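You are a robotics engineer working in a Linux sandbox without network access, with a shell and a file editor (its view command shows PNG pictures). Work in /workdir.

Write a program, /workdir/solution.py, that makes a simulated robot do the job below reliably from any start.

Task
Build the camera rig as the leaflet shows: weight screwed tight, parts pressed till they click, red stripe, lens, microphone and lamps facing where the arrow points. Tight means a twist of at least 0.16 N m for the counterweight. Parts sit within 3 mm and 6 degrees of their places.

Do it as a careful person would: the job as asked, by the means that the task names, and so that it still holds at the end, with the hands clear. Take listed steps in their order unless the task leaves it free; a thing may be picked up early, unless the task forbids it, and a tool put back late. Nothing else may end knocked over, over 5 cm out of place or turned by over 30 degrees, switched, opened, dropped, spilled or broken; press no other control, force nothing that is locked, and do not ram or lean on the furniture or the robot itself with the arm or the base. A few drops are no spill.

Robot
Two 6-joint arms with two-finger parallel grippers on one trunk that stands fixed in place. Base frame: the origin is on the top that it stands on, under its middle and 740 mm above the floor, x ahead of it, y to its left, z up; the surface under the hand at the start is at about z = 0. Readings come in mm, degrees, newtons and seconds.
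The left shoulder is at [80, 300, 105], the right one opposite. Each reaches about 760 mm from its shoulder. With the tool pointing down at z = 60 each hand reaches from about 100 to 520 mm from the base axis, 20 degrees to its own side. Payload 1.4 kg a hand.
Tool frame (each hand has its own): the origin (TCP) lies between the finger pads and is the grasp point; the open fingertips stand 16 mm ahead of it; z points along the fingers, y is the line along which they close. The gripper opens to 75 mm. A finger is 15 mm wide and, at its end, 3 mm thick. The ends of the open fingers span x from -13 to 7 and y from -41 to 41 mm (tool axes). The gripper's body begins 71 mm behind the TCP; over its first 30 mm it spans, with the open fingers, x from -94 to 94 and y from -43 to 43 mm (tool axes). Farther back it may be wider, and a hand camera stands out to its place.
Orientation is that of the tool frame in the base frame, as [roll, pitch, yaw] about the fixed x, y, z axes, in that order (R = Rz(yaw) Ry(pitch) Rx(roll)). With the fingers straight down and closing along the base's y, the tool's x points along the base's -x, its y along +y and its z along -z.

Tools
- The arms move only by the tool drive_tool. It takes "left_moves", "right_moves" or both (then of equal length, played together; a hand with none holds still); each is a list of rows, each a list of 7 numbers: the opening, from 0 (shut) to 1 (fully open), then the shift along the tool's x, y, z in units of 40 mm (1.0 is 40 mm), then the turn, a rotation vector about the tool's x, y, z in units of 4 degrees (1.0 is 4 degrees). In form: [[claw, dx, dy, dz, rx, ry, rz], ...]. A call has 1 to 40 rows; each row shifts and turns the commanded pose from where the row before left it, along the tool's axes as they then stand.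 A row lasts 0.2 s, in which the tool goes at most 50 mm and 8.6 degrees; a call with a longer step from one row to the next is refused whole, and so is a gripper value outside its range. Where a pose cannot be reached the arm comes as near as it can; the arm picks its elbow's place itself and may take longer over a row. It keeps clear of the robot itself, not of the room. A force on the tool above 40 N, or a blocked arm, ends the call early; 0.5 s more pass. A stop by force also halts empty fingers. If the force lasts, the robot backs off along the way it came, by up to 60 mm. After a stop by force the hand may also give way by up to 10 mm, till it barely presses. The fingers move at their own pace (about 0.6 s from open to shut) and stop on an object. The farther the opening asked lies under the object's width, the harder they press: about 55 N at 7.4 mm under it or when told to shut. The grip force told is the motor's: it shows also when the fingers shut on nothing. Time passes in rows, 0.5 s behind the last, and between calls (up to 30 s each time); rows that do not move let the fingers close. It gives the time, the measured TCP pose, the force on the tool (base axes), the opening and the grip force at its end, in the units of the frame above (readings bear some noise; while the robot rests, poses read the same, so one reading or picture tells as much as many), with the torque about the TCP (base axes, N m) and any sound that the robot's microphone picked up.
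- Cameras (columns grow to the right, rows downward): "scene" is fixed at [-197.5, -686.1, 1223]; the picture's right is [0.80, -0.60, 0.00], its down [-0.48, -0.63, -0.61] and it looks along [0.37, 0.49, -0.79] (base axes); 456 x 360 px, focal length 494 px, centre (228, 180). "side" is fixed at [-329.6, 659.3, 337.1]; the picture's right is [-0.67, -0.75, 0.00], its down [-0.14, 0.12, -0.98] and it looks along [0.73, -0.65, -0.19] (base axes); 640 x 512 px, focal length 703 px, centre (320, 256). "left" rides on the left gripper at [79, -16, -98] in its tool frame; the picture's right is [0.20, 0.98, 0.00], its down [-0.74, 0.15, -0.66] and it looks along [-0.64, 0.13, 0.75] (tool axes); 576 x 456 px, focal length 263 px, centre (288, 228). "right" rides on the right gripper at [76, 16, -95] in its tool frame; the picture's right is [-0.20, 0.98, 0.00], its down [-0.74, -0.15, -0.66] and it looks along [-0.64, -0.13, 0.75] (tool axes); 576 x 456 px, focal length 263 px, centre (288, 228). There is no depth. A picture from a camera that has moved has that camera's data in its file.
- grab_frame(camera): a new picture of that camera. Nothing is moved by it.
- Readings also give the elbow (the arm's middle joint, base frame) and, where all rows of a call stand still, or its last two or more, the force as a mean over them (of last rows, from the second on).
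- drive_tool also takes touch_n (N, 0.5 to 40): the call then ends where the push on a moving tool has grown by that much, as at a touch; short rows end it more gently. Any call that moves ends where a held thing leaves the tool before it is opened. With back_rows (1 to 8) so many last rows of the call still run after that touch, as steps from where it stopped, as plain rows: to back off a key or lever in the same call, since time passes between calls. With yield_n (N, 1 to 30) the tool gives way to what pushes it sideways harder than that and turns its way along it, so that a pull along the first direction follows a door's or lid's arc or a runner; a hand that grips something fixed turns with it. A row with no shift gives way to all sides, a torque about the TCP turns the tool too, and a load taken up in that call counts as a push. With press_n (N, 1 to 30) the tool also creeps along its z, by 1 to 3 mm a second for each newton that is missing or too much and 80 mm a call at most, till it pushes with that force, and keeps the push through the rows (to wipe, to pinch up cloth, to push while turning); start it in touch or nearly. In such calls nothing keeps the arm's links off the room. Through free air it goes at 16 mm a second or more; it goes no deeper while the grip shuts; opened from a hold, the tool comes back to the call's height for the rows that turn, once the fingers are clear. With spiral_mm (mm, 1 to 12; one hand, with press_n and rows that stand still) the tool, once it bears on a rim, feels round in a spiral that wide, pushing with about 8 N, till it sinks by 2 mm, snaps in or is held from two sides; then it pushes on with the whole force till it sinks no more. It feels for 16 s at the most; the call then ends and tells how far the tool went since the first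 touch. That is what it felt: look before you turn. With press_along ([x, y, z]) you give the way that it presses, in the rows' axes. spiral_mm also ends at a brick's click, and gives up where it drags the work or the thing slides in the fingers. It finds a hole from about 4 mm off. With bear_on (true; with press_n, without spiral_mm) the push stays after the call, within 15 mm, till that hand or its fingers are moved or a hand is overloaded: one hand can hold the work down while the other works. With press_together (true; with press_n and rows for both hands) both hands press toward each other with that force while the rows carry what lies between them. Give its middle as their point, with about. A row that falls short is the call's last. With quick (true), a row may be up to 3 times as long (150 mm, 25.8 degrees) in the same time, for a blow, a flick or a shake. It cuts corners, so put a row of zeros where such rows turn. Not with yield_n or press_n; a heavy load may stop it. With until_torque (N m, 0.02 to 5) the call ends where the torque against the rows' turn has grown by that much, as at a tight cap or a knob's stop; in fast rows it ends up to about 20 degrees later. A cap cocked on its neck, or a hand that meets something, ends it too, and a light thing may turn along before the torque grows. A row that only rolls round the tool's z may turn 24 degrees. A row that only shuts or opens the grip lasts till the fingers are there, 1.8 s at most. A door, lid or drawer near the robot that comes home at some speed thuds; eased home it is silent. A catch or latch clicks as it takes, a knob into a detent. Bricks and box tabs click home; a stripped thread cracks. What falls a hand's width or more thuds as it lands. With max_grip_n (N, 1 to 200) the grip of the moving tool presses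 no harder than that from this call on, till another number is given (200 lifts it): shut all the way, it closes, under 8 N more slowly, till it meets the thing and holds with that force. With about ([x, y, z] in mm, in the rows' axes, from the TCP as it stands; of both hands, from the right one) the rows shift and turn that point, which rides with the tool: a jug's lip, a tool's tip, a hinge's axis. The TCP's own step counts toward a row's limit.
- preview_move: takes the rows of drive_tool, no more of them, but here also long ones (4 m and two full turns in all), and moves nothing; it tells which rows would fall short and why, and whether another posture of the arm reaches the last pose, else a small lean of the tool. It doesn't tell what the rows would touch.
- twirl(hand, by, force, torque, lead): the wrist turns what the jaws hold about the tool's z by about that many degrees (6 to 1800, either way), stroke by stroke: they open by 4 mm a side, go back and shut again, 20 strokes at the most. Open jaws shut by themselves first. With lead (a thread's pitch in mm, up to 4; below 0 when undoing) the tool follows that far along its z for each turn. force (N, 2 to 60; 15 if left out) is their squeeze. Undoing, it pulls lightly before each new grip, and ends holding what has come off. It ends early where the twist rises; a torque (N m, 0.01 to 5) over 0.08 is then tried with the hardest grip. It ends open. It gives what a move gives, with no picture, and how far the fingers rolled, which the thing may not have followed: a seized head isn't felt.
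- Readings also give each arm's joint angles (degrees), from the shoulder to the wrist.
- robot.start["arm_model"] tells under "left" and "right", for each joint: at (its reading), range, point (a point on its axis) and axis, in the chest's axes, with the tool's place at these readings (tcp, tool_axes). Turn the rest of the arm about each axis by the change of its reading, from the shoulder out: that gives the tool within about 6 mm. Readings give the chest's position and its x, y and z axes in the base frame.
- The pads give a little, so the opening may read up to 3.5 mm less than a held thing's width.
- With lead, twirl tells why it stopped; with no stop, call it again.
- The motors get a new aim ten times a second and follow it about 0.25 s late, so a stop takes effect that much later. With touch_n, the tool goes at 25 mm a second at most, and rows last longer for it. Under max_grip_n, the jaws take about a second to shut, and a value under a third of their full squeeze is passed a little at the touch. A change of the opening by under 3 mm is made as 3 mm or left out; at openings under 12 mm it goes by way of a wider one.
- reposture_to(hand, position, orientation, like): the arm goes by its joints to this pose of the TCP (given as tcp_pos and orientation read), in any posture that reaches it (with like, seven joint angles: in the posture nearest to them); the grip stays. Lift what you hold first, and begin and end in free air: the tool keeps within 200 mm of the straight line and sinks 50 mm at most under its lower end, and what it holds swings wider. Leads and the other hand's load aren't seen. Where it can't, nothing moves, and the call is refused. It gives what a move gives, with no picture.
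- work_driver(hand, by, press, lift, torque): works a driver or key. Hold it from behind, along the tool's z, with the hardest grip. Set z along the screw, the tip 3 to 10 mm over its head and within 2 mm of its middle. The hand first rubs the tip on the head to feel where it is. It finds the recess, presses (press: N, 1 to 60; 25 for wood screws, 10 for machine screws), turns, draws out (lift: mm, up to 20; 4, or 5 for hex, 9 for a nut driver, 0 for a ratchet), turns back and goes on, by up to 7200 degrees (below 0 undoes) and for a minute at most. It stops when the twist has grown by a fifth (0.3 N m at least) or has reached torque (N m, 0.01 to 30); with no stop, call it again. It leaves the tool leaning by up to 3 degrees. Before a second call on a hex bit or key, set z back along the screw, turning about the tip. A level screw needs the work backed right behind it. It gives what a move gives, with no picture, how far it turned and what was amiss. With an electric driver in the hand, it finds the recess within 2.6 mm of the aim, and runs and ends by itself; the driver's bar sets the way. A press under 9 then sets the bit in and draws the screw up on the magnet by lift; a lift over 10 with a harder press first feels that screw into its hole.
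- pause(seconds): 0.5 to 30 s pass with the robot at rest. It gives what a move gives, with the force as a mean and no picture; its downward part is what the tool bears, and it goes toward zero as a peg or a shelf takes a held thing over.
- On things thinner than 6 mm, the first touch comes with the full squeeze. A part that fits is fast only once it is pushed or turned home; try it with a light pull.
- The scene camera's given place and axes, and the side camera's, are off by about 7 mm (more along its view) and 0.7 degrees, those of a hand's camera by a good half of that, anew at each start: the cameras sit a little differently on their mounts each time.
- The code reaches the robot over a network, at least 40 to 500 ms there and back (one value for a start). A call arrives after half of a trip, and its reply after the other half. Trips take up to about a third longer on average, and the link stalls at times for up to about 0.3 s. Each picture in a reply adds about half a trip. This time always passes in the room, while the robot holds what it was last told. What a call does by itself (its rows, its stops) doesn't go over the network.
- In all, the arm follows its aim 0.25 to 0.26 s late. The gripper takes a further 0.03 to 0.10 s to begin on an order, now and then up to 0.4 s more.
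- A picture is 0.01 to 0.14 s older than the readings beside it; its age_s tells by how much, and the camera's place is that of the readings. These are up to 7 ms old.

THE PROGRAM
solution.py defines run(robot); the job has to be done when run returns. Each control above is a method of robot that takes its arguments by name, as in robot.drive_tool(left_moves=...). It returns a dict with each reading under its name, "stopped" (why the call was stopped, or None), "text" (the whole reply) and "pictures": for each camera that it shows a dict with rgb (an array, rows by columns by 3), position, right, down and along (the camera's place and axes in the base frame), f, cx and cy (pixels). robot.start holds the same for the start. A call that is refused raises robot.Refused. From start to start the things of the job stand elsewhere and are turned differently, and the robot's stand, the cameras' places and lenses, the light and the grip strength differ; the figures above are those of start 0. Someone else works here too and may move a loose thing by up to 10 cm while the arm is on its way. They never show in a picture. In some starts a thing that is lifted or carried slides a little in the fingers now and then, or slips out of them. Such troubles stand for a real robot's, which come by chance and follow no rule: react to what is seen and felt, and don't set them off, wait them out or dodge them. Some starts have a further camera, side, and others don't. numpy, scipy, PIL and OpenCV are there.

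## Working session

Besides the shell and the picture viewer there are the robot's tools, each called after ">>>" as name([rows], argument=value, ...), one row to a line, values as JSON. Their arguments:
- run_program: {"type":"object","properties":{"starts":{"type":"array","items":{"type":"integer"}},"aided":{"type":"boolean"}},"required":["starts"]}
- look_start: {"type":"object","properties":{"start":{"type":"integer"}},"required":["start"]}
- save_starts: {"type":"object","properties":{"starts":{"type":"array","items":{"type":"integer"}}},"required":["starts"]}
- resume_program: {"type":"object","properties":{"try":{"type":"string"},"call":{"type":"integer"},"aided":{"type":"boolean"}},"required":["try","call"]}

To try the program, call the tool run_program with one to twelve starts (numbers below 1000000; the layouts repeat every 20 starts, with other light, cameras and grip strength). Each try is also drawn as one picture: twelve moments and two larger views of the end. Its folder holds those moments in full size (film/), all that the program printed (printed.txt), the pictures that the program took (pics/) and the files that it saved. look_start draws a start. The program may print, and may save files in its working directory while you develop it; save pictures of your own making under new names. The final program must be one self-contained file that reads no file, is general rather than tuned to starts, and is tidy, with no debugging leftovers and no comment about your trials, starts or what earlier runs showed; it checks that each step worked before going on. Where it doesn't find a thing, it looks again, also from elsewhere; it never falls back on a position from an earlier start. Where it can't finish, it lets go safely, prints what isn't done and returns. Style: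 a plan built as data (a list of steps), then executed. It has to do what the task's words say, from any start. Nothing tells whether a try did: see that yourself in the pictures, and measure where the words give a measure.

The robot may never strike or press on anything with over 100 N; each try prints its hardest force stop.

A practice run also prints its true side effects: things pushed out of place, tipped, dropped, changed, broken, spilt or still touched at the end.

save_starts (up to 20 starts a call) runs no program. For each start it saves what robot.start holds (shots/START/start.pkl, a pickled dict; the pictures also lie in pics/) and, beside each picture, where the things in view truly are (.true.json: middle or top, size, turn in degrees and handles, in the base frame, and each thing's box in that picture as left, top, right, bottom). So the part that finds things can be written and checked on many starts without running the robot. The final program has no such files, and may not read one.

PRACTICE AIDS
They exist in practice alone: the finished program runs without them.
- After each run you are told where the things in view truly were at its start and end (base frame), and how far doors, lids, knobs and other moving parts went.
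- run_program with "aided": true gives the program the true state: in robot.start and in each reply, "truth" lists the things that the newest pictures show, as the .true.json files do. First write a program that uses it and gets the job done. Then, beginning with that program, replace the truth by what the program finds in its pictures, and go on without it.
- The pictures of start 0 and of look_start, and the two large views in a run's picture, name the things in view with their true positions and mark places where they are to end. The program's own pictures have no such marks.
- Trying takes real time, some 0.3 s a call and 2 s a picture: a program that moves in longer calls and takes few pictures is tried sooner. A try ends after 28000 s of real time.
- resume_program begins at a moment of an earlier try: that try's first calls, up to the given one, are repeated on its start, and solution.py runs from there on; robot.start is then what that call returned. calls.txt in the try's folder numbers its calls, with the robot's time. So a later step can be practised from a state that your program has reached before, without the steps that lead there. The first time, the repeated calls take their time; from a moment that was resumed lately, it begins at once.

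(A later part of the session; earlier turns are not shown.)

```bash
cd /workdir && cat src/j_eyes.py src/k_legs.py
```

```text
# ---------------------------------------------------------------- looking

# Joint angles of the left arm, high above the table, from which its camera sees all of its half.
SURVEY = ((0, -10, 80, 90, 0, 0), (-45, 5, 70, 70, 40, -45), (-50, 5, 65, 60, 5, 105), (-60, -15, 80, 90, -15, 105),
          (-65, -15, 95, 80, -35, 105), (5, -10, 75, 90, 25, 95), (30, -30, 95, 80, 15, 70),
          (40, -15, 85, 90, 0, 85), (15, 0, 70, 88, 0, -60))
FLAT = spread((2, 2, 0.15), (0.08, 0.08, 1.5))
LEANING = spread(2.5, 3)
IN_HAND = spread((1.5, 0.6, 1.5), (1, 2, 1))
SLID = spread((10, 0.5, 14), (0.7, 12, 0.7))
SEATED = spread(0.4, 0.8)
SHIFTED = spread((10, 10, 0.5), (0.5, 0.5, 10))
# A line of sight, in a hand camera's frame, that is clear of the fingers.
SIGHT = unit((0, -0.42, 1))


class Eyes:
    """Finds the bodies with the hands' cameras and keeps the world's estimate up to date."""

    def __init__(self, world, hands, parts):
        self.world, self.hands, self.parts, self.rounds = world, hands, parts, 0

    def view(self, arm, ignored=()):
        """A new view, with its camera placed by all that it shows but the ignored bodies."""
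        world = self.world
        view = world.snap(arm)
        for _ in range(2 if world.known() else 0):
            feet = [body for body in world.known() if body.name == 'foot' and body not in ignored]
            shown = world.fit(view, feet, ignored)
            if sum(length * (share - 0.7) for length, share in shown.values()) >= 0:
                break
            world.unsettle(arm, spread(3, 1.2))
        return view

    def follow(self, body, views, deviations):
        """Brings a body's pose up to date, in case it has slid in the fingers or been shifted. False if it is gone."""
        T, finder = body.place(), Finder(self.world, views, body)
        found = finder.near(T, freedom(T, body.parent.place() if body.held else pose(body.middle()), deviations))
        if finder.denies(found):
            return False
        if body.part.stray(T, found) > 2.5:
            self.world.put(body, body.T @ inv(T) @ found, IN_HAND if body.held else np.minimum(deviations, LEANING), body.parent)
        return True

    def check(self, arms, bodies, deviations=SHIFTED):
        """Looks with these arms at bodies that may have moved, and raises a setback if any loose body is gone."""
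        world = self.world
        views = [self.view(arm, [body for body in bodies if body.held]) for arm in arms]
        gone = [body for body in bodies if not self.follow(body, views, SLID if body.held else deviations) and not body.held]
        for view in views:
            gone += [body for body, (length, share) in world.fit(view).items()
                     if length > 25 and share < 0.35 and body.parent is None and body.name != 'board'
                     and body not in bodies and not self.follow(body, views, SHIFTED)]
        for body in gone:
            world.doubt(body)
        if gone:
            raise Setback(f'the {gone[0].name} is not where it was')
        return views

    def viewpoints(self, arm, points, across, room):
        """Joint angles, the best first, from which a camera sees the points from the side of another line of sight."""
        world, chance, count = self.world, np.random.default_rng(self.rounds), 20000
        cameras = np.tile(np.eye(4), (count, 1, 1))
        cameras[:, :3, :3] = Rotation.from_quat(chance.normal(size=(count, 4))).as_matrix()
        ways, distances = cameras[:, :3, :3] @ SIGHT, chance.uniform(150, 330, count)
        cameras[:, :3, 3] = points.mean(0) - distances[:, None] * ways
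        q = arm.solve(cameras @ inv(arm.mount))
        costs = distances / 150 - 1.5 * ways[:, 2] + 1.5 * np.abs(ways @ unit(across * (1, 1, 0)))
        index = np.flatnonzero((arm.margin(q) > 5) & (ways[:, 2] < -0.1) & (ways[:, 2] > -0.85))
        if len(index):
            index = index[room.arm_clearance(q[index], self.hands.burden(arm)) > 20]
        index = index[np.argsort(costs[index])[:120]]
        balls, scene = world.other(arm).balls(), [(body.shape, body.place()) for body in world.known()]
        for k in index:
            eye = cameras[k, :3, 3]
            along = unit(points - eye) @ (balls[:, :3] - eye).T
            hidden = (((balls[:, :3] - eye) ** 2).sum(1) - along ** 2 < (balls[:, 3] + 8) ** 2).any(1)
            depth = cast(points - eye, [(shape, shifted(T, -eye)) for shape, T in scene])[0]
            costs[k] += 6 * (hidden | (depth < 0.85)).mean()
        return q[index[np.argsort(costs[index])]]

    def go_to(self, arm, stations):
        """Takes the arm to the first of these joint angles that there is a clear way to. False if there is none."""
        for q in stations:
            try:
                corners = Room(self.world, arm).route(q, self.hands.burden(arm))
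            except Setback:
                continue
            self.hands.follow(arm, corners)
            return True
        return False

    def join(self, worker, points, tools):
        """Brings the other arm's camera to watch points, clear of the worker's coming poses. Returns who sees them."""
        helper = self.world.other(worker)
        helper.claw, room = 0, Room(self.world, helper)
        for q in worker.solve(np.array(tools)):
            room.add_arm(worker, q)
        stations = self.viewpoints(helper, points, points.mean(0) - (worker.place() @ worker.mount)[:3, 3], room)
        return [worker, helper] if self.go_to(helper, stations[:9:3]) else [worker]

    def look_round(self, places=()):
        """Views of the whole table, each time from a little elsewhere, and more of these places on it."""
        world, hands, views = self.world, self.hands, []
        chance = np.random.default_rng(self.rounds)
        ring = np.array([rot(EZ, yaw) @ (70, 0, 25) for yaw in range(0, 360, 30)])
        for arm in world.arms:
            hands.make_way(arm)
            arm.claw, room = 0, Room(world, arm)
            room.add(pose(), (-900, -900, 0), (900, 900, 100), 0)
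            stations = mirrored(arm, SURVEY)
            if self.rounds:
                stations += chance.normal(0, (6, 2, 2, 2, 6, 8), stations.shape)
                stations = stations[(arm.margin(stations) > 0) & (room.arm_clearance(stations, hands.burden(arm)) > 15)]
            extra = [self.viewpoints(arm, ring + place * (1, 1, 0), across, room)[:2] for place in places for across in (EX, EY)]
            for options in [*stations[:, None], *extra]:
                if self.go_to(arm, options):
                    views.append(self.view(arm, world.doubted))
            hands.park(arm)
        self.rounds += 1
        self.place_cameras(views)
        return views

    def place_cameras(self, views):
        for view in views:
            self.world.mount_camera(view)

    def calibrate(self, views, foot, board):
        """Learns the arms' errors from views of the foot, and then of the board too."""
        world, standing = self.world, [arm.reading for arm in self.world.arms]
        prior = world.cov.copy()

        def in_view(view):
            return view.sees(view.project(apply(inv(view.T) @ foot.T, foot.shape.points))).mean()

        for guess in Finder(world, views, foot).candidates(4):
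            world.put(foot, guess, spread((15, 15, 0.1), (0.05, 0.05, 4)))
            clear = sorted((view for view in views if in_view(view) > 0.35), key=in_view, reverse=True)
            shares = [world.fit(view, [foot]).get(foot, (0, 0))[1] for view in clear]
            if shares and np.median(shares) > 0.8:
                self.place_cameras(views)
                self.find(foot, views)
                if self.find(board, views):
                    break
            world.cov, foot.T = prior.copy(), None
            for arm in world.arms:
                arm.errors[:] = 0
        for view in sorted(views, key=in_view, reverse=True) if foot.found else ():
            world.fit(view, [foot])
        for arm, reading in zip(world.arms, standing):
            world.stand(arm, reading)
        self.place_cameras(views)

    def find(self, body, views, guesses=()):
        """Searches the views for a body, with all that is on it, and tries the guesses too. True if it is there."""
        part, solids = body.part, self.world.solids(body)
        if len(solids) > len(part.shape.solids):
            body.part = Part(solids)
        finder = Finder(self.world, views, body)
        found = finder.best(guesses) if len(guesses) and not part.exact else finder.search(guesses)
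        body.part = part
        if found:
            self.world.put(body, found[0], FLAT if found[1] else LEANING)
        return bool(found)

    def find_furniture(self, views):
        """The leaflet and the tubs, which are only there to be kept clear of."""
        self.find(self.world.new_body('leaflet', self.parts['leaflet']), views)
        for _ in range(4):
            tub, options = self.world.new_body('tub', self.parts['long tub']), []
            for tub.part in (self.parts['long tub'], self.parts['short tub']):
                finder = Finder(self.world, views, tub)
                options += [(finder.rate(T[None])[0], tub.part, T) for T in finder.candidates(1)]
            if not options:
                return
            _, tub.part, T = max(options, key=lambda option: option[0])
            if not self.find(tub, views, [T]):
                return

    def look_again(self, seat):
        """Checks each body in new views and searches for those in doubt, which may also have come to lie at a seat."""
        world = self.world
        views = self.look_round([T[:3, 3] for T in world.doubted.values() if T is not None])
        for body in [body for body in world.bodies if body.part.exact and body.name != 'board' and not body.held]:
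            T, parent, place = body.T, body.parent, body.place() if body.found else None
            if body.found and body not in world.doubted:
                if not Finder(world, views, body).denies(place) if parent else self.follow(body, views, SHIFTED):
                    continue
            if parent is None or parent.found:
                body.T = None
                self.find(body, views, [guess for guess in (place, seat(body)) if guess is not None])
                if parent and (not body.found or body.part.stray(place, body.T) < 4):
                    world.put(body, T, SEATED, parent)
        world.doubted.clear()


# ---------------------------------------------------------------- choosing grasps

REGRASP_COST = 5.0
SKEWS = (0, 9, -9)


class Target:
    """Poses that a body may be put at, how deep it goes in there, with which grasps, and what it costs to go on."""

    def __init__(self, places, depth=0.0, wanted=True, onward=0.0):
        self.places, self.depth, self.wanted = np.array(places), depth, wanted
        self.onward = np.broadcast_to(onward, len(self.places))


class Leg:
    """One hand's share in moving a body: to a place, or into the other hand.

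    The body is first renamed to its like pose. In that frame the tool takes it at 'take' and has it at 'hold'."""

    def __init__(self, cost=np.inf, arm=None, part=None, grasp=None, like=None, hold=None, skew=0, place=None):
        self.cost, self.arm, self.like, self.hold, self.place = cost, arm, like, hold, place
        self.last, self.next = False, None
        if part:
            self.grip, self.rises, self.take = part.grips[grasp], part.rises[grasp], hold @ pose(R=rot(EX, skew))


def cheapest(*legs):
    return min(legs, key=lambda leg: leg.cost)


class Mover:
    """Plans how a body gets to its seat, if need be by way of other places or of the other hand."""

    def __init__(self, world, body, depth=0.0, shunned=()):
        """depth is how deep the body now sits in something. shunned lists (arm, grip) that have failed."""
        self.world, self.body, self.part = world, body, body.part
        self.rooms = [Room(world, arm, [body], alone=True) for arm in world.arms]
        if body.held:
            self.part = self.part.with_grasp(inv(body.T), body.parent.grip)
            self.takes = np.full((2, 1, len(self.part.grasps)), np.inf)
            self.likes, self.skews = np.zeros((2,) + self.takes.shape, int)
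            self.takes[world.arms.index(body.parent), 0, -1] = 0
        else:
            options = [self.costs(Target([body.place()], depth), skew) for skew in SKEWS[:1 if depth else None]]
            costs, likes = np.swapaxes(options, 0, 1)
            self.skews, self.takes = costs.argmin(0), costs.min(0) + self.part.costs
            self.likes = np.take_along_axis(likes, self.skews[None], 0)[0].astype(int)
        self.takes += [[[1.5 * shunned.count((arm, grip)) for grip in self.part.grips]] for arm in world.arms]

    def costs(self, target, skew=0, wanted=(True, True)):
        """Costs and like poses, each by arm, place and grasp."""
        found = [room.grasp_costs(self.part, target.places, target.depth, want & target.wanted, skew)
                 for room, want in zip(self.rooms, wanted)]
        return np.array([costs for costs, _ in found]), np.array([likes for _, likes in found])

    def ends(self, target):
        """What it costs to get to the target with each arm and grasp."""
        return (self.costs(target)[0] + target.onward[:, None]).min(1, keepdims=True) + self.part.costs

    def taking(self, cost, a, g, like=0, place=None):
        first, second = self.part.symmetries[[self.likes[a, 0, g], like]]
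        return Leg(cost, self.world.arms[a], self.part, g, first @ inv(second), second @ self.part.grasps[g],
                   SKEWS[self.skews[a, 0, g]], place)

    def leg(self, target):
        """The best leg to one of the target's places."""
        if not len(target.places):
            return Leg()
        puts, likes = self.costs(target, wanted=np.isfinite(self.takes[:, 0]))
        way = np.linalg.norm(target.places[:, :3, 3] - self.body.place()[:3, 3], axis=1)
        total = self.takes + puts + (target.onward + way / 400)[:, None]
        a, p, g = np.unravel_index(total.argmin(), total.shape)
        return self.taking(total[a, p, g], a, g, likes[a, p, g], target.places[p])

    def by_way_of(self, stops, target):
        """The best leg to one of the stops, from which a second one gets to the target."""
        ends, best = self.ends(target), Leg()
        for batch in np.array_split(stops.places, 1 + len(stops.places) // 200):
            onward = (self.costs(Target(batch, stops.depth), wanted=np.isfinite(ends[:, 0]))[0] + ends).min((0, 2))
            onward += np.linalg.norm(batch[:, :3, 3] - target.places[0, :3, 3], axis=1) / 400 + 1
            good = np.isfinite(onward)
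            best = cheapest(best, self.leg(Target(batch[good], stops.depth, onward=onward[good])))
            if best.cost < 1.5 * REGRASP_COST:
                break
        return best

    def hand_to_hand(self, target):
        """The best leg into the other hand, from which the body gets to the target with at most one more handover."""
        part, ends = self.part, self.ends(target)[:, 0]
        for _ in range(2):
            further, options = np.full(ends.shape, np.inf), []
            for a in (0, 1):
                for g in np.argsort(ends[1 - a])[:min(30, np.isfinite(ends[1 - a]).sum())]:
                    for hold in part.symmetries @ part.grasps[g]:
                        room = part.room_beside(hold, part.grips[g])
                        costs = np.where(room > 2, ends[1 - a, g] + 3 + 12 / np.abs(room), np.inf)
                        further[a] = np.minimum(further[a], costs + part.costs)
                        costs += self.takes[a, 0]
                        options += [(costs[h], a, h, g, hold) for h in np.flatnonzero(np.isfinite(costs))]
            for cost, a, h, g, hold in sorted(options, key=lambda option: option[0])[:25]:
                leg = self.taking(cost, a, h)
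                leg.next = Leg(0, self.world.arms[1 - a], part, g, np.eye(4), hold)
                if self.meeting(leg) is not None:
                    return leg
            ends = further
        return Leg()

    def meeting(self, leg):
        """A pose of the body in the air at which it can pass from the leg's hand to the next; or None."""
        chance, count = np.random.default_rng(0), 30000
        places = np.tile(np.eye(4), (count, 1, 1))
        places[:, :3, :3] = Rotation.from_quat(chance.normal(size=(count, 4))).as_matrix()
        places[:, :3, 3] = chance.uniform((130, -150, 100), (450, 150, 420), (count, 3))
        costs, balls = places[:, 2, 3] / 300, []
        for side in (leg, leg.next):
            for back in (0, BACK_OFF):
                margin = side.arm.margin(side.arm.solve(places @ side.hold @ pose(-back * EZ)))
                places, costs = places[margin > 5], (costs + 5 / np.maximum(margin, 5))[margin > 5]
        if not len(places):
            return None
        for side in (leg, leg.next):
            room, arm = self.rooms[self.world.arms.index(side.arm)], side.arm
            q = arm.solve(np.array([places @ side.hold @ pose(-back * EZ) for back in (0, BACK_OFF)]))
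            for stage in q:
                clear = room.arm_clearance(stage, np.r_[arm.hand_balls(40), carried(inv(side.hold), self.part.balls)])
                costs += np.where(clear > 8, 20 / np.abs(clear), np.inf)
            balls.append(np.concatenate([arm.link_balls(q[0]), carried(arm.tool_at(q[0]), WRIST_BALLS)], 1))
        costs[apart(*balls) < 20] = np.inf
        return places[costs.argmin()] if np.isfinite(costs).any() else None

    def free_places(self, R, site):
        """Poses in random order at which the body, turned by R, lies flat and clear of the rest and of the site."""
        board = next(body for body in self.world.bodies if body.name == 'board')
        chance, count = np.random.default_rng(0), 3000
        places = stepped(np.c_[chance.uniform((140, -480), (520, 480), (count, 2)), np.zeros((count, 3)),
                               chance.uniform(-np.pi, np.pi, count)])
        lying = pose(R=R)
        lying[2, 3] = -apply(lying, self.part.balls[:, :3])[:, 2].min()
        places = places @ lying
        points = apply(inv(board.place()), carried(places, self.part.balls)[..., :3])
        beyond = (np.abs(points[..., :2]) - board.shape.high[:2]).max(2)
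        on_board = beyond.max(1) < -6
        places[on_board, 2, 3] += BOARD_TOP
        places = places[on_board | (beyond.min(1) > 8)]
        room = Room(self.world, self.world.arms[0], [self.body, board], alone=True)
        room.add(*site, 15)
        return places[room.clearance(carried(places, self.part.balls), table=False) > 15][:1000]

    def towards(self, seat, site, slots=None):
        """The next leg towards a seat. A body that only stands in slots may also pass from hand to hand."""
        best = self.leg(seat)
        best.last = True
        if best.cost < REGRASP_COST + 1:
            return best
        stops = slots or Target(self.free_places(np.eye(3), site))
        best = cheapest(best, self.by_way_of(stops, seat))
        if np.isinf(best.cost) and slots:
            best = self.hand_to_hand(seat)
        elif np.isinf(best.cost) and angle_between(self.body.place()[:3, 2], EZ) > 5:
            nearness = np.linalg.norm(stops.places[:, :3, 3] - seat.places[0, :3, 3], axis=1) / 100
            near = np.argsort(nearness)[:300]
            upright = Target(stops.places[near], onward=nearness[near])
            best = cheapest(self.leg(upright), self.by_way_of(self.aside(site), upright))
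        return best

    def aside(self, site):
        """Free places for the body, on the side that is now lowest."""
        return Target(self.free_places(max(SIDES_DOWN, key=lambda R: R[2] @ self.body.place()[2, :3]), site))
```

```bash
cd /workdir && cat src/l_job.py
```

```text
# ---------------------------------------------------------------- handling parts

SLOT_DEPTH = 12.0


class Handling:
    """Takes, carries, hands over and puts down bodies."""

    def __init__(self, robot):
        self.world, self.parts = World(robot), make_parts()
        self.hands = Hands(robot, self.world)
        self.eyes = Eyes(self.world, self.hands, self.parts)
        self.foot, self.board, self.stand = [self.new_body(kind) for kind in ('foot', 'board', 'stand')]
        self.shunned = []

    def new_body(self, kind):
        return self.world.new_body(kind, self.parts[kind])

    def sunk(self, body):
        """How deep a loose body stands in a slot."""
        return SLOT_DEPTH if body.name == 'filter' and not body.held and body.place()[2, 2] > 0.9 else 0.0

    def mover(self, body):
        return Mover(self.world, body, self.sunk(body), self.shunned)

    def way_out(self, body, leg, tool):
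        """How wide the fingers can open at a pose of the tool, and two poses on their way out from there."""
        room, narrow = Room(self.world, leg.arm, [body], alone=True), leg.arm.hand_balls(leg.grip.opening(0))
        stages, clear = room.ways_out(tool[None], narrow, leg.rises)
        return leg.grip.opening(min(clear[0] + 2, room.arm_clearance(leg.arm.solve(tool[None]), narrow)[0])), stages[:, 0]

    def back_off(self, body, leg):
        """Opens the fingers and takes the hand away from the body."""
        opening, stages = self.way_out(body, leg, leg.arm.place())
        self.hands.grip(leg.arm, opening)
        self.hands.line(leg.arm, stages[0], 7)
        self.hands.line(leg.arm, stages[1])

    def reach(self, body, leg):
        """Brings the open hand round the body, looking on the way. False if the body has moved too far for that."""
        arm, hands, planned = leg.arm, self.hands, body.place()
        arm.claw, stages = self.way_out(body, leg, planned @ leg.take)
        near, far = inv(planned) @ stages
        hands.travel(arm, arm.solve(planned @ far))
        self.eyes.check([arm], [body])
        if body.part.stray(planned, body.place()) > 8:
            return False
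        hands.line(arm, body.place() @ near)
        hands.settle(arm, body.place() @ near, 2, 1)
        hands.settle(arm, body.place() @ leg.take, 1.2, 3)
        return True

    def pinch(self, body, leg):
        """Shuts the fingers on the body, which then lies square between them."""
        arm, arm.grip = leg.arm, leg.grip
        self.hands.grip(arm, 0, max_grip_n=200)
        if not max(leg.grip.width - 5, 1) < arm.opening < leg.grip.width + 3:
            missed = Setback(f'the fingers shut to {arm.opening:.1f} mm on the {body.name}')
            self.shunned.append((arm, leg.grip))
            self.world.doubt(body)
            self.back_off(body, leg)
            raise missed
        T, point, axis = inv(arm.place()) @ body.place(), leg.hold[:3, 3], leg.hold[:3, 1]
        T = turned(T, turn_between(T[:3, :3] @ axis, EY), apply(T, point))
        self.world.put(body, shifted(T, -apply(T, point)[1] * EY), IN_HAND, arm)

    def lift(self, body, depth):
        """Draws a held body straight up out of that depth, and clear."""
        arm, start = body.parent, body.parent.place()
        if depth:
            self.hands.shift(arm, (depth + 2) * EZ)
        self.hands.line(arm, arm.eased(shifted(start, (depth + LIFT) * EZ)), 8)
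        self.eyes.check([arm], [body])

    def take(self, body, leg):
        depth = self.sunk(body)
        self.hands.make_way(leg.arm)
        if self.reach(body, leg):
            self.pinch(body, leg)
            self.lift(body, depth)

    def hand_over(self, body, leg):
        giver, place = leg.arm, self.mover(body).meeting(leg)
        if place is None:
            raise Setback(f'there is no room to hand the {body.name} over')
        self.hands.make_way(giver)
        self.hands.travel(giver, giver.solve(place @ leg.hold))
        if self.reach(body, leg.next):
            self.pinch(body, leg.next)
            self.hands.grip(giver, leg.grip.opening(6))
            self.hands.line(giver, giver.place() @ pose(-BACK_OFF * EZ))
            self.hands.park(giver)
            self.eyes.check([leg.next.arm], [body])

    def hover(self, body, base, T, height):
        """The tool's pose that has the held body at a height over the pose T on a base."""
        return shifted(base.place() @ T, height * EZ) @ inv(body.T)

    def height(self, body, base, T):
        return (inv(base.place() @ T) @ body.place())[2, 3]

    def line_up(self, body, leg, base, T, depth):
        """Carries the held body to just over a place on a base and lines it up by the sight of both hands.

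        Returns the arms that watch, or nothing if the body has slid too far in the fingers on the way."""
        arm, hands, root = leg.arm, self.hands, self.stand if base is self.stand else self.foot
        hands.make_way(arm)
        hands.travel(arm, arm.solve(arm.eased(self.hover(body, base, T, depth + LIFT))))
        points = body.part.skin.points[::3]
        points = apply(base.place() @ T, points[points[:, 2] < 45] * (0.5, 1, 1) + (0, 0, depth))
        tool = self.hover(body, base, T, 0)
        arms = self.eyes.join(arm, points, [tool, self.way_out(body, leg, tool)[1][1]])
        self.eyes.check(arms, [root, body])
        if max(gap(inv(body.T), leg.hold)) > 5 or gap(tool, self.hover(body, base, T, 0))[0] > 12:
            return None
        for _ in range(3):
            hands.settle(arm, self.hover(body, base, T, depth + 4), 1.5, 3, body.T[:3, 3])
            self.eyes.check(arms, [body])
            if gap(arm.place(), self.hover(body, base, T, depth + 4))[0] < 3:
                return arms
        return None

    def enter(self, body, base, T, depth):
        """Gets a lined up body over the rim of its peg or slot: straight down, or else by feeling round."""
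        arm, hands = body.parent, self.hands
        hands.settle(arm, self.hover(body, base, T, depth + 2), 0.7, 6, body.T[:3, 3])
        hands.shift(arm, (depth - 7 - self.height(body, base, T)) * EZ, 1.5)
        if self.height(body, base, T) > depth - 5 and not self.world.clicked():
            hands.shift(arm, 2 * EZ)
            hands.feel_round(arm)

    def slide_in(self, body, base, T, depth):
        """Lets a lined up filter down into a slot, to its bottom."""
        self.enter(body, base, T, depth)
        self.hands.push(body.parent, body.place()[:3, 3], 10, self.height(body, base, T) + 5, 3)
        if self.height(body, base, T) > 4:
            self.withdraw(body, base, T, depth, 'did not go into its slot')

    def withdraw(self, body, base, T, depth, why):
        self.shunned.append((body.parent, body.parent.grip))
        self.lift(body, max(depth - self.height(body, base, T), 0))
        raise Miss(f'the {body.name} {why}')

    def let_go(self, body, leg, base, T):
        self.world.put(body, T, SEATED if base else FLAT, base)
        self.back_off(body, leg)

    def put_down(self, body, leg):
        arm, hands = leg.arm, self.hands
        if body.name == 'filter' and leg.place[2, 2] > 0.9:
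            T = inv(self.stand.place()) @ leg.place
            if not self.line_up(body, leg, self.stand, T, SLOT_DEPTH):
                return
            self.slide_in(body, self.stand, T, SLOT_DEPTH)
            self.let_go(body, leg, self.stand, T)
        else:
            hands.make_way(arm)
            hands.travel(arm, arm.solve(arm.eased(shifted(leg.place, LIFT * EZ) @ inv(body.T))))
            self.eyes.check([arm], [body])
            if max(gap(inv(body.T), leg.hold)) > 5:
                return
            hands.settle(arm, shifted(leg.place, 5 * EZ) @ inv(body.T), 2, 2, body.T[:3, 3])
            hands.shift(arm, (leg.place[2, 3] - 2.5 - body.place()[2, 3]) * EZ, 2)
            self.let_go(body, leg, None, leg.place)
        self.eyes.check([arm], [body])


# ---------------------------------------------------------------- the job


class Step:
    """One line of the plan. A part goes onto an earlier one, at a seat in that one's frame, this deep."""

    def __init__(self, action, name, kind=None, onto=None, seat=(0, 0, 0), depth=0.0):
        self.action, self.name, self.kind, self.onto = action, name, kind, onto
        self.seat, self.depth = pose(seat), depth


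PLAN = [
    Step('find', 'parts'),
    Step('mount', 'counterweight', 'weight', 'foot', (0, 62, 23), 8.0),
    Step('tighten', 'counterweight', 'weight', 'foot', (0, 62, 17)),
    Step('press', 'column', 'column', 'foot', (0, -15, 17), 18.3),
    Step('press', 'cross rail', 'rail', 'column', (0, 0, 99.7), 10.0),
    Step('press', 'camera', 'camera', 'cross rail', (0, 0, 16.1), 8.4),
    Step('press', 'microphone', 'microphone', 'camera', (0, -0.4, 65.4), 8.1),
    Step('press', 'first lamp', 'lamp', 'cross rail', (115, 0, 16.1), 11.7),
    Step('press', 'second lamp', 'lamp', 'cross rail', (-115, 0, 16.1), 11.7),
    Step('slide', 'first filter', 'filter', 'first lamp', (0, -6.7, 43.8), 44.0),
    Step('slide', 'second filter', 'filter', 'second lamp', (0, -6.7, 43.8), 44.0),
    Step('inspect', 'rig'),
]
TRIES = 7
THREAD_PITCH = 1.5


class Job(Handling):
    """Carries out the plan. Each action is a method that takes its step, and raises a setback if it did not work."""

    def __init__(self, robot):
        super().__init__(robot)
        self.fitted, self.done = {'foot': self.foot}, []

    def todo(self):
        return [step for step in PLAN if step not in self.done]

    def loose(self):
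        return [body for body in self.world.bodies if len(body.part.grasps) and body not in self.fitted.values()]

    def site(self):
        """The box on the table that the rail will stand over."""
        return self.foot.place() @ pose((0, -15, 0)), (-140, -15, 0), (140, 15, 100)

    def seat(self, step):
        return self.fitted[step.onto].place() @ step.seat

    def find(self, step):
        world, eyes = self.world, self.eyes
        for arm in world.arms if not eyes.rounds else ():
            self.hands.follow(arm, [arm.joints(), HOME, mirrored(arm, PARKED)])
        views = eyes.look_round()
        eyes.calibrate(views, self.foot, self.board)
        if not self.foot.found:
            raise Miss('the foot and its board were not found')
        for slot in SLOTS:
            world.put(self.new_body('filter'), pose(slot), spread((1.5, 1.5, 0.3), 1), self.stand)
        eyes.find_furniture(views)
        eyes.find(self.stand, views)
        for kind in ('column', 'rail', 'camera', 'lamp', 'lamp', 'microphone', 'weight'):
            eyes.find(self.new_body(kind), views)
        for body in self.loose():
            if not body.found:
                world.doubt(body)

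    def tidying(self, step):
        """A body that is in the hand or on the site for no reason, with a leg that puts it aside; or None."""
        others = [body for body in self.loose() if body.found and body.name not in (step.kind, 'filter')]
        if step.kind == 'rail' and not any(map(self.world.held_by, self.world.arms)):
            T, low, high = self.site()
            points = [apply(inv(T) @ body.place(), body.part.balls[:, :3]) for body in others]
            others = [body for body, p in zip(others, points) if np.maximum(low - p, p - high)[:, :2].max(1).min() < 12]
        else:
            others = [body for body in others if body.held]
        for body in others:
            mover = self.mover(body)
            leg = mover.leg(mover.aside(self.site()))
            if np.isfinite(leg.cost):
                return body, leg
        return None

    def next_leg(self, step):
        """The body to use for a step, and its next leg."""
        bodies, options = [body for body in self.loose() if body.name == step.kind], []
        for body in [body for body in bodies if body.held] or [body for body in bodies if body.found]:
            slots = None
            if step.kind == 'filter':
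                places = [self.stand.place() @ pose(slot) for slot in SLOTS if self.stand.found]
                others = [other.place()[:3, 3] for other in bodies if other is not body and other.found]
                slots = Target([T for T in places if all(norm(T[:3, 3] - p) > 10 for p in others)], SLOT_DEPTH)
            options.append((body, self.mover(body).towards(Target([self.seat(step)], step.depth), self.site(), slots)))
        if not options or np.isinf(min(leg.cost for _, leg in options)):
            for body in bodies:
                self.world.doubt(body)
            raise Setback(f'no way was found to bring the {step.name}' if options else f'the {step.name} was not found')
        return min(options, key=lambda option: option[1].cost)

    def fetch(self, step, rim=0.0):
        """Brings a step's part to just over its seat and the rim there. Returns it, its last leg and who watches."""
        for _ in range(16):
            body, leg = self.tidying(step) or self.next_leg(step)
            self.world.rename(body, leg.like)
            if body.parent is not leg.arm:
                self.take(body, leg)
            elif leg.next:
                self.hand_over(body, leg)
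            elif not leg.last:
                self.put_down(body, leg)
            else:
                arms = self.line_up(body, leg, self.fitted[step.onto], step.seat, step.depth + rim)
                if arms:
                    self.world.heard = ''
                    return body, leg, arms
        raise Setback(f'the {step.name} could not be brought to its seat')

    def leave(self, step, body, leg, arms):
        """Lets go of a part at its seat, and sees that it stays there."""
        base = self.fitted[step.onto]
        self.world.loosen(self.foot, FLAT / 2)
        self.let_go(body, leg, base, step.seat)
        views = self.eyes.check(arms, [self.foot])
        if step.action != 'press' and not (self.eyes.follow(body, views, LEANING) and body.part.stray(body.T, step.seat) < 5):
            self.world.put(body, body.place(), LEANING)
            self.world.doubt(body)
            raise Setback(f'the {step.name} did not stay at its seat')
        self.world.put(body, step.seat, SEATED, base)
        self.fitted[step.name] = body

    def mount(self, step):
        """Sets the counterweight onto its stud, down to where the thread begins."""
        body, leg, arms = self.fetch(step)
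        self.enter(body, self.foot, step.seat, step.depth)
        if self.height(body, self.foot, step.seat) > step.depth - 5:
            self.withdraw(body, self.foot, step.seat, step.depth, 'did not go over its stud')
        self.leave(step, body, leg, arms)

    def longest_stroke(self, body):
        """The leg whose hand can turn the counterweight farthest, and its poses on the way in the weight's frame."""
        grasp = np.argmin(body.part.grasps[:, 2, 2] + 0.01 * body.part.costs)
        turns, best = np.array([pose(R=rot(EZ, -yaw)) @ body.part.grasps[grasp] for yaw in range(0, 720, 6)]), (None, [])
        for arm in self.world.arms:
            tools = arm.eased(body.place() @ turns)
            q = arm.solve(tools)
            room = Room(self.world, arm, [body], alone=True).arm_clearance(q, arm.hand_balls(60))
            runs, count = ndimage.label((arm.margin(q) > 2) & (tools[:, 2, 2] < -0.998) & (room > 2))
            best = max([best] + [(arm, turns[runs == k + 1]) for k in range(count)], key=lambda run: len(run[1]))
        arm, turns = best
        if len(turns) < 6:
            raise Setback('there is no room to turn the counterweight')
        return Leg(0, arm, body.part, grasp, np.eye(4), turns[0]), turns[:40]

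    def resists(self, arm):
        """Whether the gripped counterweight withstands a short, firm turn."""
        for _ in range(4):
            start = arm.place()
            reply = self.hands.line(arm, turned(start, rot(EZ, -1.5), start[:3, 3]))
            note('   TEST', round(np.degrees(difference(start, arm.place())[5]), 2), reply[f'{arm.name}_moment'], reply[f'{arm.name}_grip_force'])
            if reply[f'{arm.name}_moment'][2] > 0.38:
                return True
        return False

    def tighten(self, step):
        """Screws the counterweight down, stroke by stroke."""
        body, hands = self.fitted[step.name], self.hands
        leg, turns = self.longest_stroke(body)
        arm, tight, rolled = leg.arm, False, 0
        hands.make_way(arm)
        if not self.reach(body, leg):
            raise Setback('the counterweight has moved')
        while not tight and rolled < 2400:
            hands.grip(arm, 0)
            if abs(arm.opening - leg.grip.width) > 3:
                break
            hands.drive(arm, arm.eased(shifted(body.place(), -EZ) @ turns[:-1]), until_torque=0.4)
            tight = self.resists(arm)
            reached = int(np.argmin([gap(arm.place(), T)[1] for T in body.place() @ turns]))
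            rolled += 6 * max(reached, 5)
            body.T[2, 3] = max(body.T[2, 3] - THREAD_PITCH * reached / 60, step.seat[2, 3])
            hands.grip(arm, 60)
            if not tight:
                hands.drive(arm, arm.eased(body.place() @ turns[reached::-1]))
                hands.settle(arm, arm.eased(body.place() @ turns[0]), 1.5, 2)
        self.back_off(body, leg)
        self.world.loosen(self.foot, FLAT)
        self.eyes.check([arm], [self.foot])
        if not tight:
            self.world.doubt(body)
            raise Setback('the counterweight did not get tight')
        self.world.put(body, step.seat, SEATED, self.foot)

    def press(self, step):
        body, leg, arms = self.fetch(step)
        base = self.fitted[step.onto]
        self.enter(body, base, step.seat, step.depth)
        self.hands.push(leg.arm, self.seat(step)[:3, 3], 34, self.height(body, base, step.seat) + 12, enough=self.world.clicked)
        if not self.world.clicked():
            self.withdraw(body, base, step.seat, step.depth, 'did not click')
        self.leave(step, body, leg, arms)

    def slide(self, step):
        body, leg, arms = self.fetch(step, 8)
        self.slide_in(body, self.fitted[step.onto], step.seat, step.depth)
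        self.leave(step, body, leg, arms)

    def inspect(self, step):
        """Looks the rig over from both sides, and takes the hands clear."""
        world, views = self.world, []
        points = np.array([body.middle() for body in self.fitted.values()])
        for arm in world.arms:
            self.hands.make_way(arm)
            if self.eyes.go_to(arm, self.eyes.viewpoints(arm, points, EY, Room(world, arm))[:9:3]):
                views.append(self.eyes.view(arm))
            self.hands.park(arm)
        for name, body in self.fitted.items():
            if Finder(world, views, body).denies(body.place()):
                world.doubt(body)
                raise Setback(f'the {name} was not seen at its seat')

    def recover(self):
        """Finds everything afresh, and takes up again the steps of parts that have come off."""
        steps = [step for step in self.todo() if step.onto in self.fitted]
        for arm in self.world.arms:
            self.hands.rise(arm)
        self.eyes.look_again(lambda body: self.seat(steps[0]) if steps and steps[0].kind == body.name and self.foot.found else None)
        for name, body in list(self.fitted.items()):
            if body.parent is None and body is not self.foot:
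                del self.fitted[name]
                self.done = [step for step in self.done if step.name != name]
        if not self.foot.found:
            raise Setback('the foot was not found')

    def retire(self):
        """Puts down whatever is held and takes the hands clear."""
        for arm in self.world.arms:
            for _ in range(3):
                try:
                    body = self.world.held_by(arm)
                    if body:
                        mover = self.mover(body)
                        leg = min((mover.leg(Target(mover.free_places(R, self.site()))) for R in SIDES_DOWN), key=lambda leg: leg.cost)
                        if np.isfinite(leg.cost):
                            self.world.rename(body, leg.like)
                            self.put_down(body, leg)
                    self.hands.rise(arm)
                    self.hands.park(arm)
                except Setback as setback:
                    print(f'While leaving off: {setback}.')

    def work(self):
        setbacks, unsure = [], False
        while self.todo() and setbacks.count(self.todo()[0]) < TRIES:
            try:
                if unsure or self.world.doubted:
                    self.recover()
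                step, unsure = self.todo()[0], False
                getattr(self, step.action)(step)
                self.done.append(step)
            except (Setback, self.world.robot.Refused) as setback:
                print(f'Setback: {setback}.')
                setbacks.append(self.todo()[0])
                unsure = bool(self.done) and not isinstance(setback, Miss)
        self.retire()
        for step in self.todo():
            print(f'Not done: {step.action} the {step.name}.')


def run(robot):
    Job(robot).work()
```

```bash
cd /workdir && cat rec.py devlib.py cal.py t26.py tr.sh ed.py load.py x6.py; ls runs runs/* | head -80
```

```text
class Recorder:
    def __init__(s,robot,start=None,count=0):
        s.r=robot; s.start=start or robot.start; s.Refused=robot.Refused; s.log=[('start',{},s.start)]; s.count=count; s.truth={}
    def __getattr__(s,name):
        def f(**k):
            s.count+=1
            r=getattr(s.r,name)(**k); s.log.append((name,k,r))
            if TRACE: trace(s,name,k,r)
            return r
        return f
    def save(s): pickle.dump(s.log,open('log.pkl','wb'))
TRACE=True; LINES=[]; CHECKS=[]
def note(*a): LINES.append(' '.join(str(x) for x in a))
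def say(*a): note(*a); print(*a)
USUAL=('clock','left_','right_','left joints','right joints','chest ','truth')
def extra(r): return ' | '.join(l for l in r['text'].split('\n') if l.strip() and not l.startswith(USUAL))[:300]
WATCH=[]
def watch(r,h):
    out=''
    for n in filter(None,WATCH):
        c=[t for t in r.get('truth') or [] if NAMES.get(t['name'])==n]
        if c:
            t=min(c,key=lambda t:norm(np.subtract(t['centre'],r[h+'_tcp_pos']))); out+=' {%s %d %d %d y%d t%d}'%(n[:4],*t['centre'],t['yaw'],t['tilt'])
    return out
def trace(s,name,k,r):
    if name=='grab_frame': return
    h=k.get('hand') or ('left' if 'left_moves' in k else 'right'); o={a:b for a,b in k.items() if 'moves' not in a and a not in('hand','press_along')}
    note('  #%d'%s.count,name[:5],h[0],len(k.get(h+'_moves',[])),o or '',r[h+'_tcp_pos'],'F',r.get(h+'_mean force',r[h+'_contact_force']),'o',r[h+'_opening'],*(['M',r[h+'_moment']] if o else []),extra(r).replace('; the commanded pose is now the measured one','').replace('stopped in row','STOP'),watch(r,h))
def snapshot(job):
    w=job.world; key={id(p):k for k,p in job.parts.items()}
    def grip(a):
        return next(((k,p.grips.index(a.grip)) for k,p in job.parts.items() if a.grip in p.grips),None)
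    return dict(start=w.robot.start,count=w.robot.count,cov=w.cov.copy(),arms=[{k:(v.copy() if hasattr(v,'copy') else v) for k,v in a.__dict__.items() if k!='grip'} for a in w.arms],
        grips=[grip(a) for a in w.arms],done=[PLAN.index(s) for s in job.done],rounds=job.eyes.rounds,doubted={w.bodies.index(b):T for b,T in w.doubted.items()},
        bodies=[(b.name,key[id(b.part)],None if b.T is None else b.T.copy(),None if b.parent is None else w.members.index(b.parent)) for b in w.bodies],fitted={k:w.bodies.index(b) for k,b in job.fitted.items()})
def restore(job,d):
    w=job.world; w.bodies=[]; w.members=w.members[:2]; w.cov=w.cov[:72,:72]
    for a,x,g in zip(w.arms,d['arms'],d.get('grips',[None]*2)): a.__dict__.update(x); a.grip=g and job.parts[g[0]].grips[g[1]]
    for n,k,T,p in d['bodies']: w.new_body(n,job.parts[k]).T=T
    for b,(n,k,T,p) in zip(w.bodies,d['bodies']): b.parent=None if p is None else w.members[p]
    w.cov=d['cov']; job.fitted={k:w.bodies[i] for k,i in d['fitted'].items()}; job.foot,job.board,job.stand=w.bodies[:3]
    job.done=[PLAN[i] for i in d.get('done',[0])]; job.eyes.rounds=d.get('rounds',1); w.doubted={w.bodies[i]:T for i,T in d.get('doubted',{}).items()}
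def instrument(job,marks=True):
    w=job.world; fit=w.fit
    def traced(view,hinted=(),ignored=()):
        doubtful=[b for b in w.known() if b.held and b not in ignored]; before={b:b.T for b in doubtful}; shown=fit(view,hinted,ignored)
        if job.done: note('  #%d look'%w.robot.count,view.arm.name[0],' '.join('%s:%.0f/%.2f'%(b.name[:4],*v) for b,v in shown.items() if v[0]>8),*['| d%s %s'%(b.name[:4],dd(difference(before[b],b.T)).round(1).tolist()) for b in doubtful])
        return shown
    w.fit=traced
    check=job.eyes.check
    def traced_check(arms,bodies,*a,**k):
        before={b:b.T for b in bodies}; d=snapshot(job); d.pop('start'); CHECKS.append((d,[w.arms.index(a) for a in arms],[w.bodies.index(b) for b in bodies]))
        try: return check(arms,bodies,*a,**k)
        finally:
            tr=w.robot.log[-1][2].get('truth') or []
            for b in bodies:
                c=[t for t in tr if NAMES.get(t['name'])==b.name]; t=min(c,key=lambda t:norm(b.middle()-t['centre'])) if c else None
                note('     CHECK',b.name,'moved',dd(difference(before[b],b.T)).round(1).tolist(),'est',np.r_[b.middle(),rpy(b.place())[3:]].round(1).tolist(),*(['true',t['centre'],'y',t['yaw'],'t',t['tilt']] if t else []))
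    job.eyes.check=traced_check
    enter=job.enter
    def traced_enter(body,base,T,depth):
        enter(body,base,T,depth); note('     ENTERED',dd(difference(base.place()@T,body.place())).round(1).tolist(),'of',depth)
    job.enter=traced_enter
    def wrap(name,after=None):
        f=getattr(job,name)
        def g(*a):
            if a and isinstance(a[0],Step): WATCH[:]=[a[0].kind,'foot']; note('STEP',a[0].action,a[0].name,'#%d'%w.robot.count)
            elif a:
                leg=a[1]; WATCH[0:1]=[a[0].name]
                note(' LEG',name,a[0].name,leg.arm.name,'grip',list(dict.fromkeys(a[0].part.grips)).index(leg.grip),'tilt %.0f cost %.1f'%(angle_between(leg.hold[:3,2],-EZ),leg.cost),'last'*leg.last,'#%d'%w.robot.count)
            else: note('RECOVER #%d'%w.robot.count,[b.name for b in w.doubted])
            try: r=f(*a)
            except Exception as e:
                if not a or isinstance(a[0],Step): note('SETBACK #%d'%w.robot.count,repr(e))
                raise
            if name in('find','recover'): note('WORLD',' '.join('%s%s'%(b.name[:4],np.r_[b.middle(),rpy(b.place())[3:]].round().astype(int).tolist() if b.found else '?') for b in w.bodies))
            if marks and (not a or isinstance(a[0],Step)):
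                d=snapshot(job); d['done']+=[PLAN.index(s) for s in a]; pickle.dump(d,open('ck_%d.pkl'%w.robot.count,'wb')); note('CHECKPOINT #%d'%w.robot.count)
            return r
        setattr(job,name,g)
    for name in ('find','mount','tighten','press','slide','inspect','take','put_down','hand_over','line_up','recover'): wrap(name)
def dev_run(robot,body=Job.work,checkpoint=None):
    import traceback
    d=pickle.load(open(checkpoint,'rb')) if checkpoint else None; t0=time.time()
    robot=Recorder(robot,*((d['start'],d['count']) if d else ())); job=Job(robot)
    if d: restore(job,d); job.world.read(robot.pause(seconds=0.5))
    instrument(job)
    try: body(job)
    except Exception: say(traceback.format_exc()[-900:])
    say('calls',robot.count,'cpu %.0f wall %.0f'%(time.process_time(),time.time()-t0))
    pickle.dump(CHECKS,open('checks.pkl','wb')); robot.save(); open('trace.txt','w').write('\n'.join(LINES)+'\n')

import pickle, time
from PIL import Image
np.set_printoptions(precision=2,suppress=True,linewidth=180)
NAMES={'rig foot':'foot','lamp filter':'filter','counterweight':'weight','column':'column','cross rail':'rail','camera':'camera','microphone':'microphone','video lamp':'lamp','filter stand':'stand','prep board':'board','camera rig leaflet':'leaflet','napkin tub':'tub','towel tub':'tub','laundry tub':'tub'}
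def truth_pose(t,parts):
    part=parts[NAMES[t['name']]]; R=rot(EZ,t['yaw'])
    return pose(np.array(t['centre'])-R@part.shape.middle,R)
def draw(view,scene,s=2,creases=False,box=None,gamma=0.7,ks=None):
    a=(255*(view.rgb/255.)**gamma).astype(np.uint8); a[view.blind]=a[view.blind]*[1,.8,.8]
    a=cv2.resize(a,None,fx=s,fy=s,interpolation=cv2.INTER_CUBIC)
    for k in (range(len(scene)) if ks is None else ks):
        o=Outline(view,scene,k,creases,2000)
        for p,f in zip(o.pixels,o.faint):
            cv2.circle(a,tuple(np.round(((p+.5)*s-.5)*16).astype(int)),12 if s>1.5 else 6,(0,255,255) if f else (0,255,0),-1,cv2.LINE_AA,4)
    a=a[::-1,::-1]
    if box: a=a[int(box[1]*s):int(box[3]*s),int(box[0]*s):int(box[2]*s)]
    return np.ascontiguousarray(a)
def tile(ims,out='/workdir/v/a.png',W=1800):
    x=y=hh=0; pos=[]
    for im in ims:
        if x+im.shape[1]>W: x=0;y+=hh;hh=0
        pos.append((x,y)); x+=im.shape[1]; hh=max(hh,im.shape[0])
    O=Image.new('RGB',(max(p[0]+im.shape[1] for p,im in zip(pos,ims)),y+hh))
    for im,p in zip(ims,pos): O.paste(Image.fromarray(im),p)
    O.save(out)
def overlay(world,view,s=1,**k):
    return draw(view,[(b.shape,inv(view.T)@b.place()) for b in world.known()],s,**k)
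def rpy(T): return np.r_[T[:3,3],Rotation.from_matrix(T[:3,:3]).as_euler('xyz',degrees=True)].round(1)
def dd(d): return np.r_[d[:3],np.degrees(d[3:])].round(2)
class Replay:
    """Feeds recorded replies back, whatever the arguments."""
    class Refused(Exception): pass
        s.log=pickle.load(open(path if path.endswith('.pkl') else f'/workdir/runs/{path}/log.pkl','rb')); s.start=s.log[0][2]; s.i=1
    def __getattr__(s,name):
        def f(**k):
            n,_,r=s.log[s.i]; assert n==name,(s.i,n,name); s.i+=1; return r
        return f
    def truth(s):
        seen={}
        for _,_,r in s.log[:60]:
            for t in (r.get('truth') or []):
                if t['name'] in NAMES: seen[t['name']+str(t['centre'])]=t
        return list(seen.values())
def survey_views(r,w,count=18):
    V=[]
    while len(V)<count:
        n,k,rep=r.log[r.i]
        if n=='grab_frame': V.append(w.snap(w.arms[k['camera']=='right']))
        else: w.read(getattr(r,n)())
    return V
def compare(w,TR):
    out=[]
    for b in w.bodies:
        if not b.found:
            if b.name!='tub': out.append(b.name+':MISSING')
            continue
        c=[t for t in TR if NAMES[t['name']]==b.name]
        if not c: continue
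        T=b.place(); m=apply(T,b.shape.middle if b.name!='leaflet' else (0,96.5,133))
        t=min(c,key=lambda t:norm(m-t['centre'])); per=360/len(b.part.symmetries)
        yaw=np.degrees(np.arctan2(T[1,0],T[0,0])); e=np.r_[m-t['centre'],(yaw-t['yaw']+per/2)%per-per/2,angle_between(T[:3,2],EZ)-t['tilt']]
        if b.name=='weight': e[3]=0
        bad=abs(e).max()>(3.5 if b.part.exact else 9)
        out.append(b.name[:4]+('!%s'%e.round(0).astype(int).tolist() if bad else ':%.1f'%abs(e).max()))
    return ' '.join(out)
from load import *
import os
_P=[]
_mp=make_parts
def cached_parts():
    import hashlib
    h=hashlib.md5(b''.join(open(f'/workdir/src/{n}.py','rb').read() for n in('b_shapes','c_parts'))).hexdigest()[:8]; f=f'/workdir/v/parts_{h}.pkl'
    if not _P:
        if not os.path.exists(f): pickle.dump(_mp(),open(f,'wb'))
        _P.append(pickle.load(open(f,'rb')))
    return _P[0]
import load; load.make_parts=cached_parts
def calibrated(run):
    r=Replay(run); job=Job(Recorder(r)); w=job.world; V=survey_views(r,w); f=f'/workdir/v/cal_{run}.pkl'
    if os.path.exists(f): restore(job,pickle.load(open(f,'rb'))); job.eyes.place_cameras(V)
    else: job.eyes.calibrate(V,job.foot,job.board); pickle.dump(snapshot(job),open(f,'wb'))
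    return job,V,r
def show(job,V,body):
    F=Finder(job.world,V,body); C=F.candidates(5)
    cov=np.diag(spread(8, 8) ** 2) if F.loose else np.diag(spread((8, 8, 0.01), (0.01, 0.01, 5)) ** 2)
    for T in C:
        f=F.fit_on_floor(T,cov); print(rpy(T).round(),'->',rpy(f[0]),'len %.0f share %.2f agree %.2f rate %.0f sunk %.1f'%(f[1],f[2],F.agreement(f[0]),F.rate(f[0][None])[0],F.rested(f[0][None])[0,2,3]-f[0][2,3]))
    b=F.best(C); print(b and (rpy(b[0]),b[1]))
def world_line(w): return ' '.join('%s%s'%(b.name[:4],np.r_[b.middle(),rpy(b.place())[3:]].round().astype(int).tolist() if b.found else '?') for b in w.bodies)
from cal import *
for run in sys.argv[1:]:
    job,V,r=calibrated(run); w=job.world; E=job.eyes; t=time.time()
    find=E.find
    def f(b,V,g=()):
        ok=find(b,V,g)
        if not ok and b.part.exact:
            p=b.part; b.part=Part(w.solids(b)) if b.name=='stand' else p; print(b.name); show(job,V,b); b.part=p
        return ok
    E.find=f; E.rounds=1; E.look_round=lambda: V; E.calibrate=lambda *a:None; job.find(PLAN[0])
    print(run,'%.0f'%(time.time()-t),compare(w,r.truth()))
# compact trace: tr.sh RUN FROM TO
awk -v a=$2 -v b=$3 '{ if (match($0,/#[0-9]+/)) n=substr($0,RSTART+1,RLENGTH-1)+0; if (n>=a && n<=b) print }' runs/$1/trace.txt | sed -e 's/ drive / /; s/{foot [^}]*}//; s/, /,/g; s/  */ /g; s/ (left hand)//; s/ (right hand)//' | cut -c1-${4:-230}
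def sub(path, a, b, new):
    s=open(path).read(); i=s.index(a); j=s.index(b,i) if b else len(s)
    open(path,'w').write(s[:i]+new+s[j:])
def rep(path, old, new):
    s=open(path).read(); assert old in s,(path,old); open(path,'w').write(s.replace(old,new))
import glob,pickle,json,time,sys
for _f in sorted(glob.glob('/workdir/src/*.py')): exec(compile(open(_f).read(),_f,'exec'))
exec(compile(open('/workdir/devlib.py').read(),'devlib.py','exec'))
exec(compile(open('/workdir/rec.py').read(),'rec.py','exec'))
def run(robot): dev_run(robot)
runs:
002_start1
003_start1
004_start1
005_start1
006_start1
007_start0
007_start3
008_start1
009_start1
010_start1
011_start1
012_start1
013_start1
014_start1
014_start2

runs/002_start1:
calls.txt
film
film.png
log.pkl
pics
printed.txt
solution.py

runs/003_start1:
calls.txt
film
film.png
log.pkl
pics
printed.txt
solution.py

runs/004_start1:
calls.txt
film
film.png
log.pkl
pics
printed.txt
solution.py

runs/005_start1:
calls.txt
film
film.png
log.pkl
pics
printed.txt
solution.py

runs/006_start1:
calls.txt
film
film.png
log.pkl
pics
printed.txt
solution.py

runs/007_start0:
calls.txt
film
film.png
log.pkl
pics
printed.txt
solution.py

runs/007_start3:
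calls.txt
film
film.png
log.pkl
pics
printed.txt
solution.py
```

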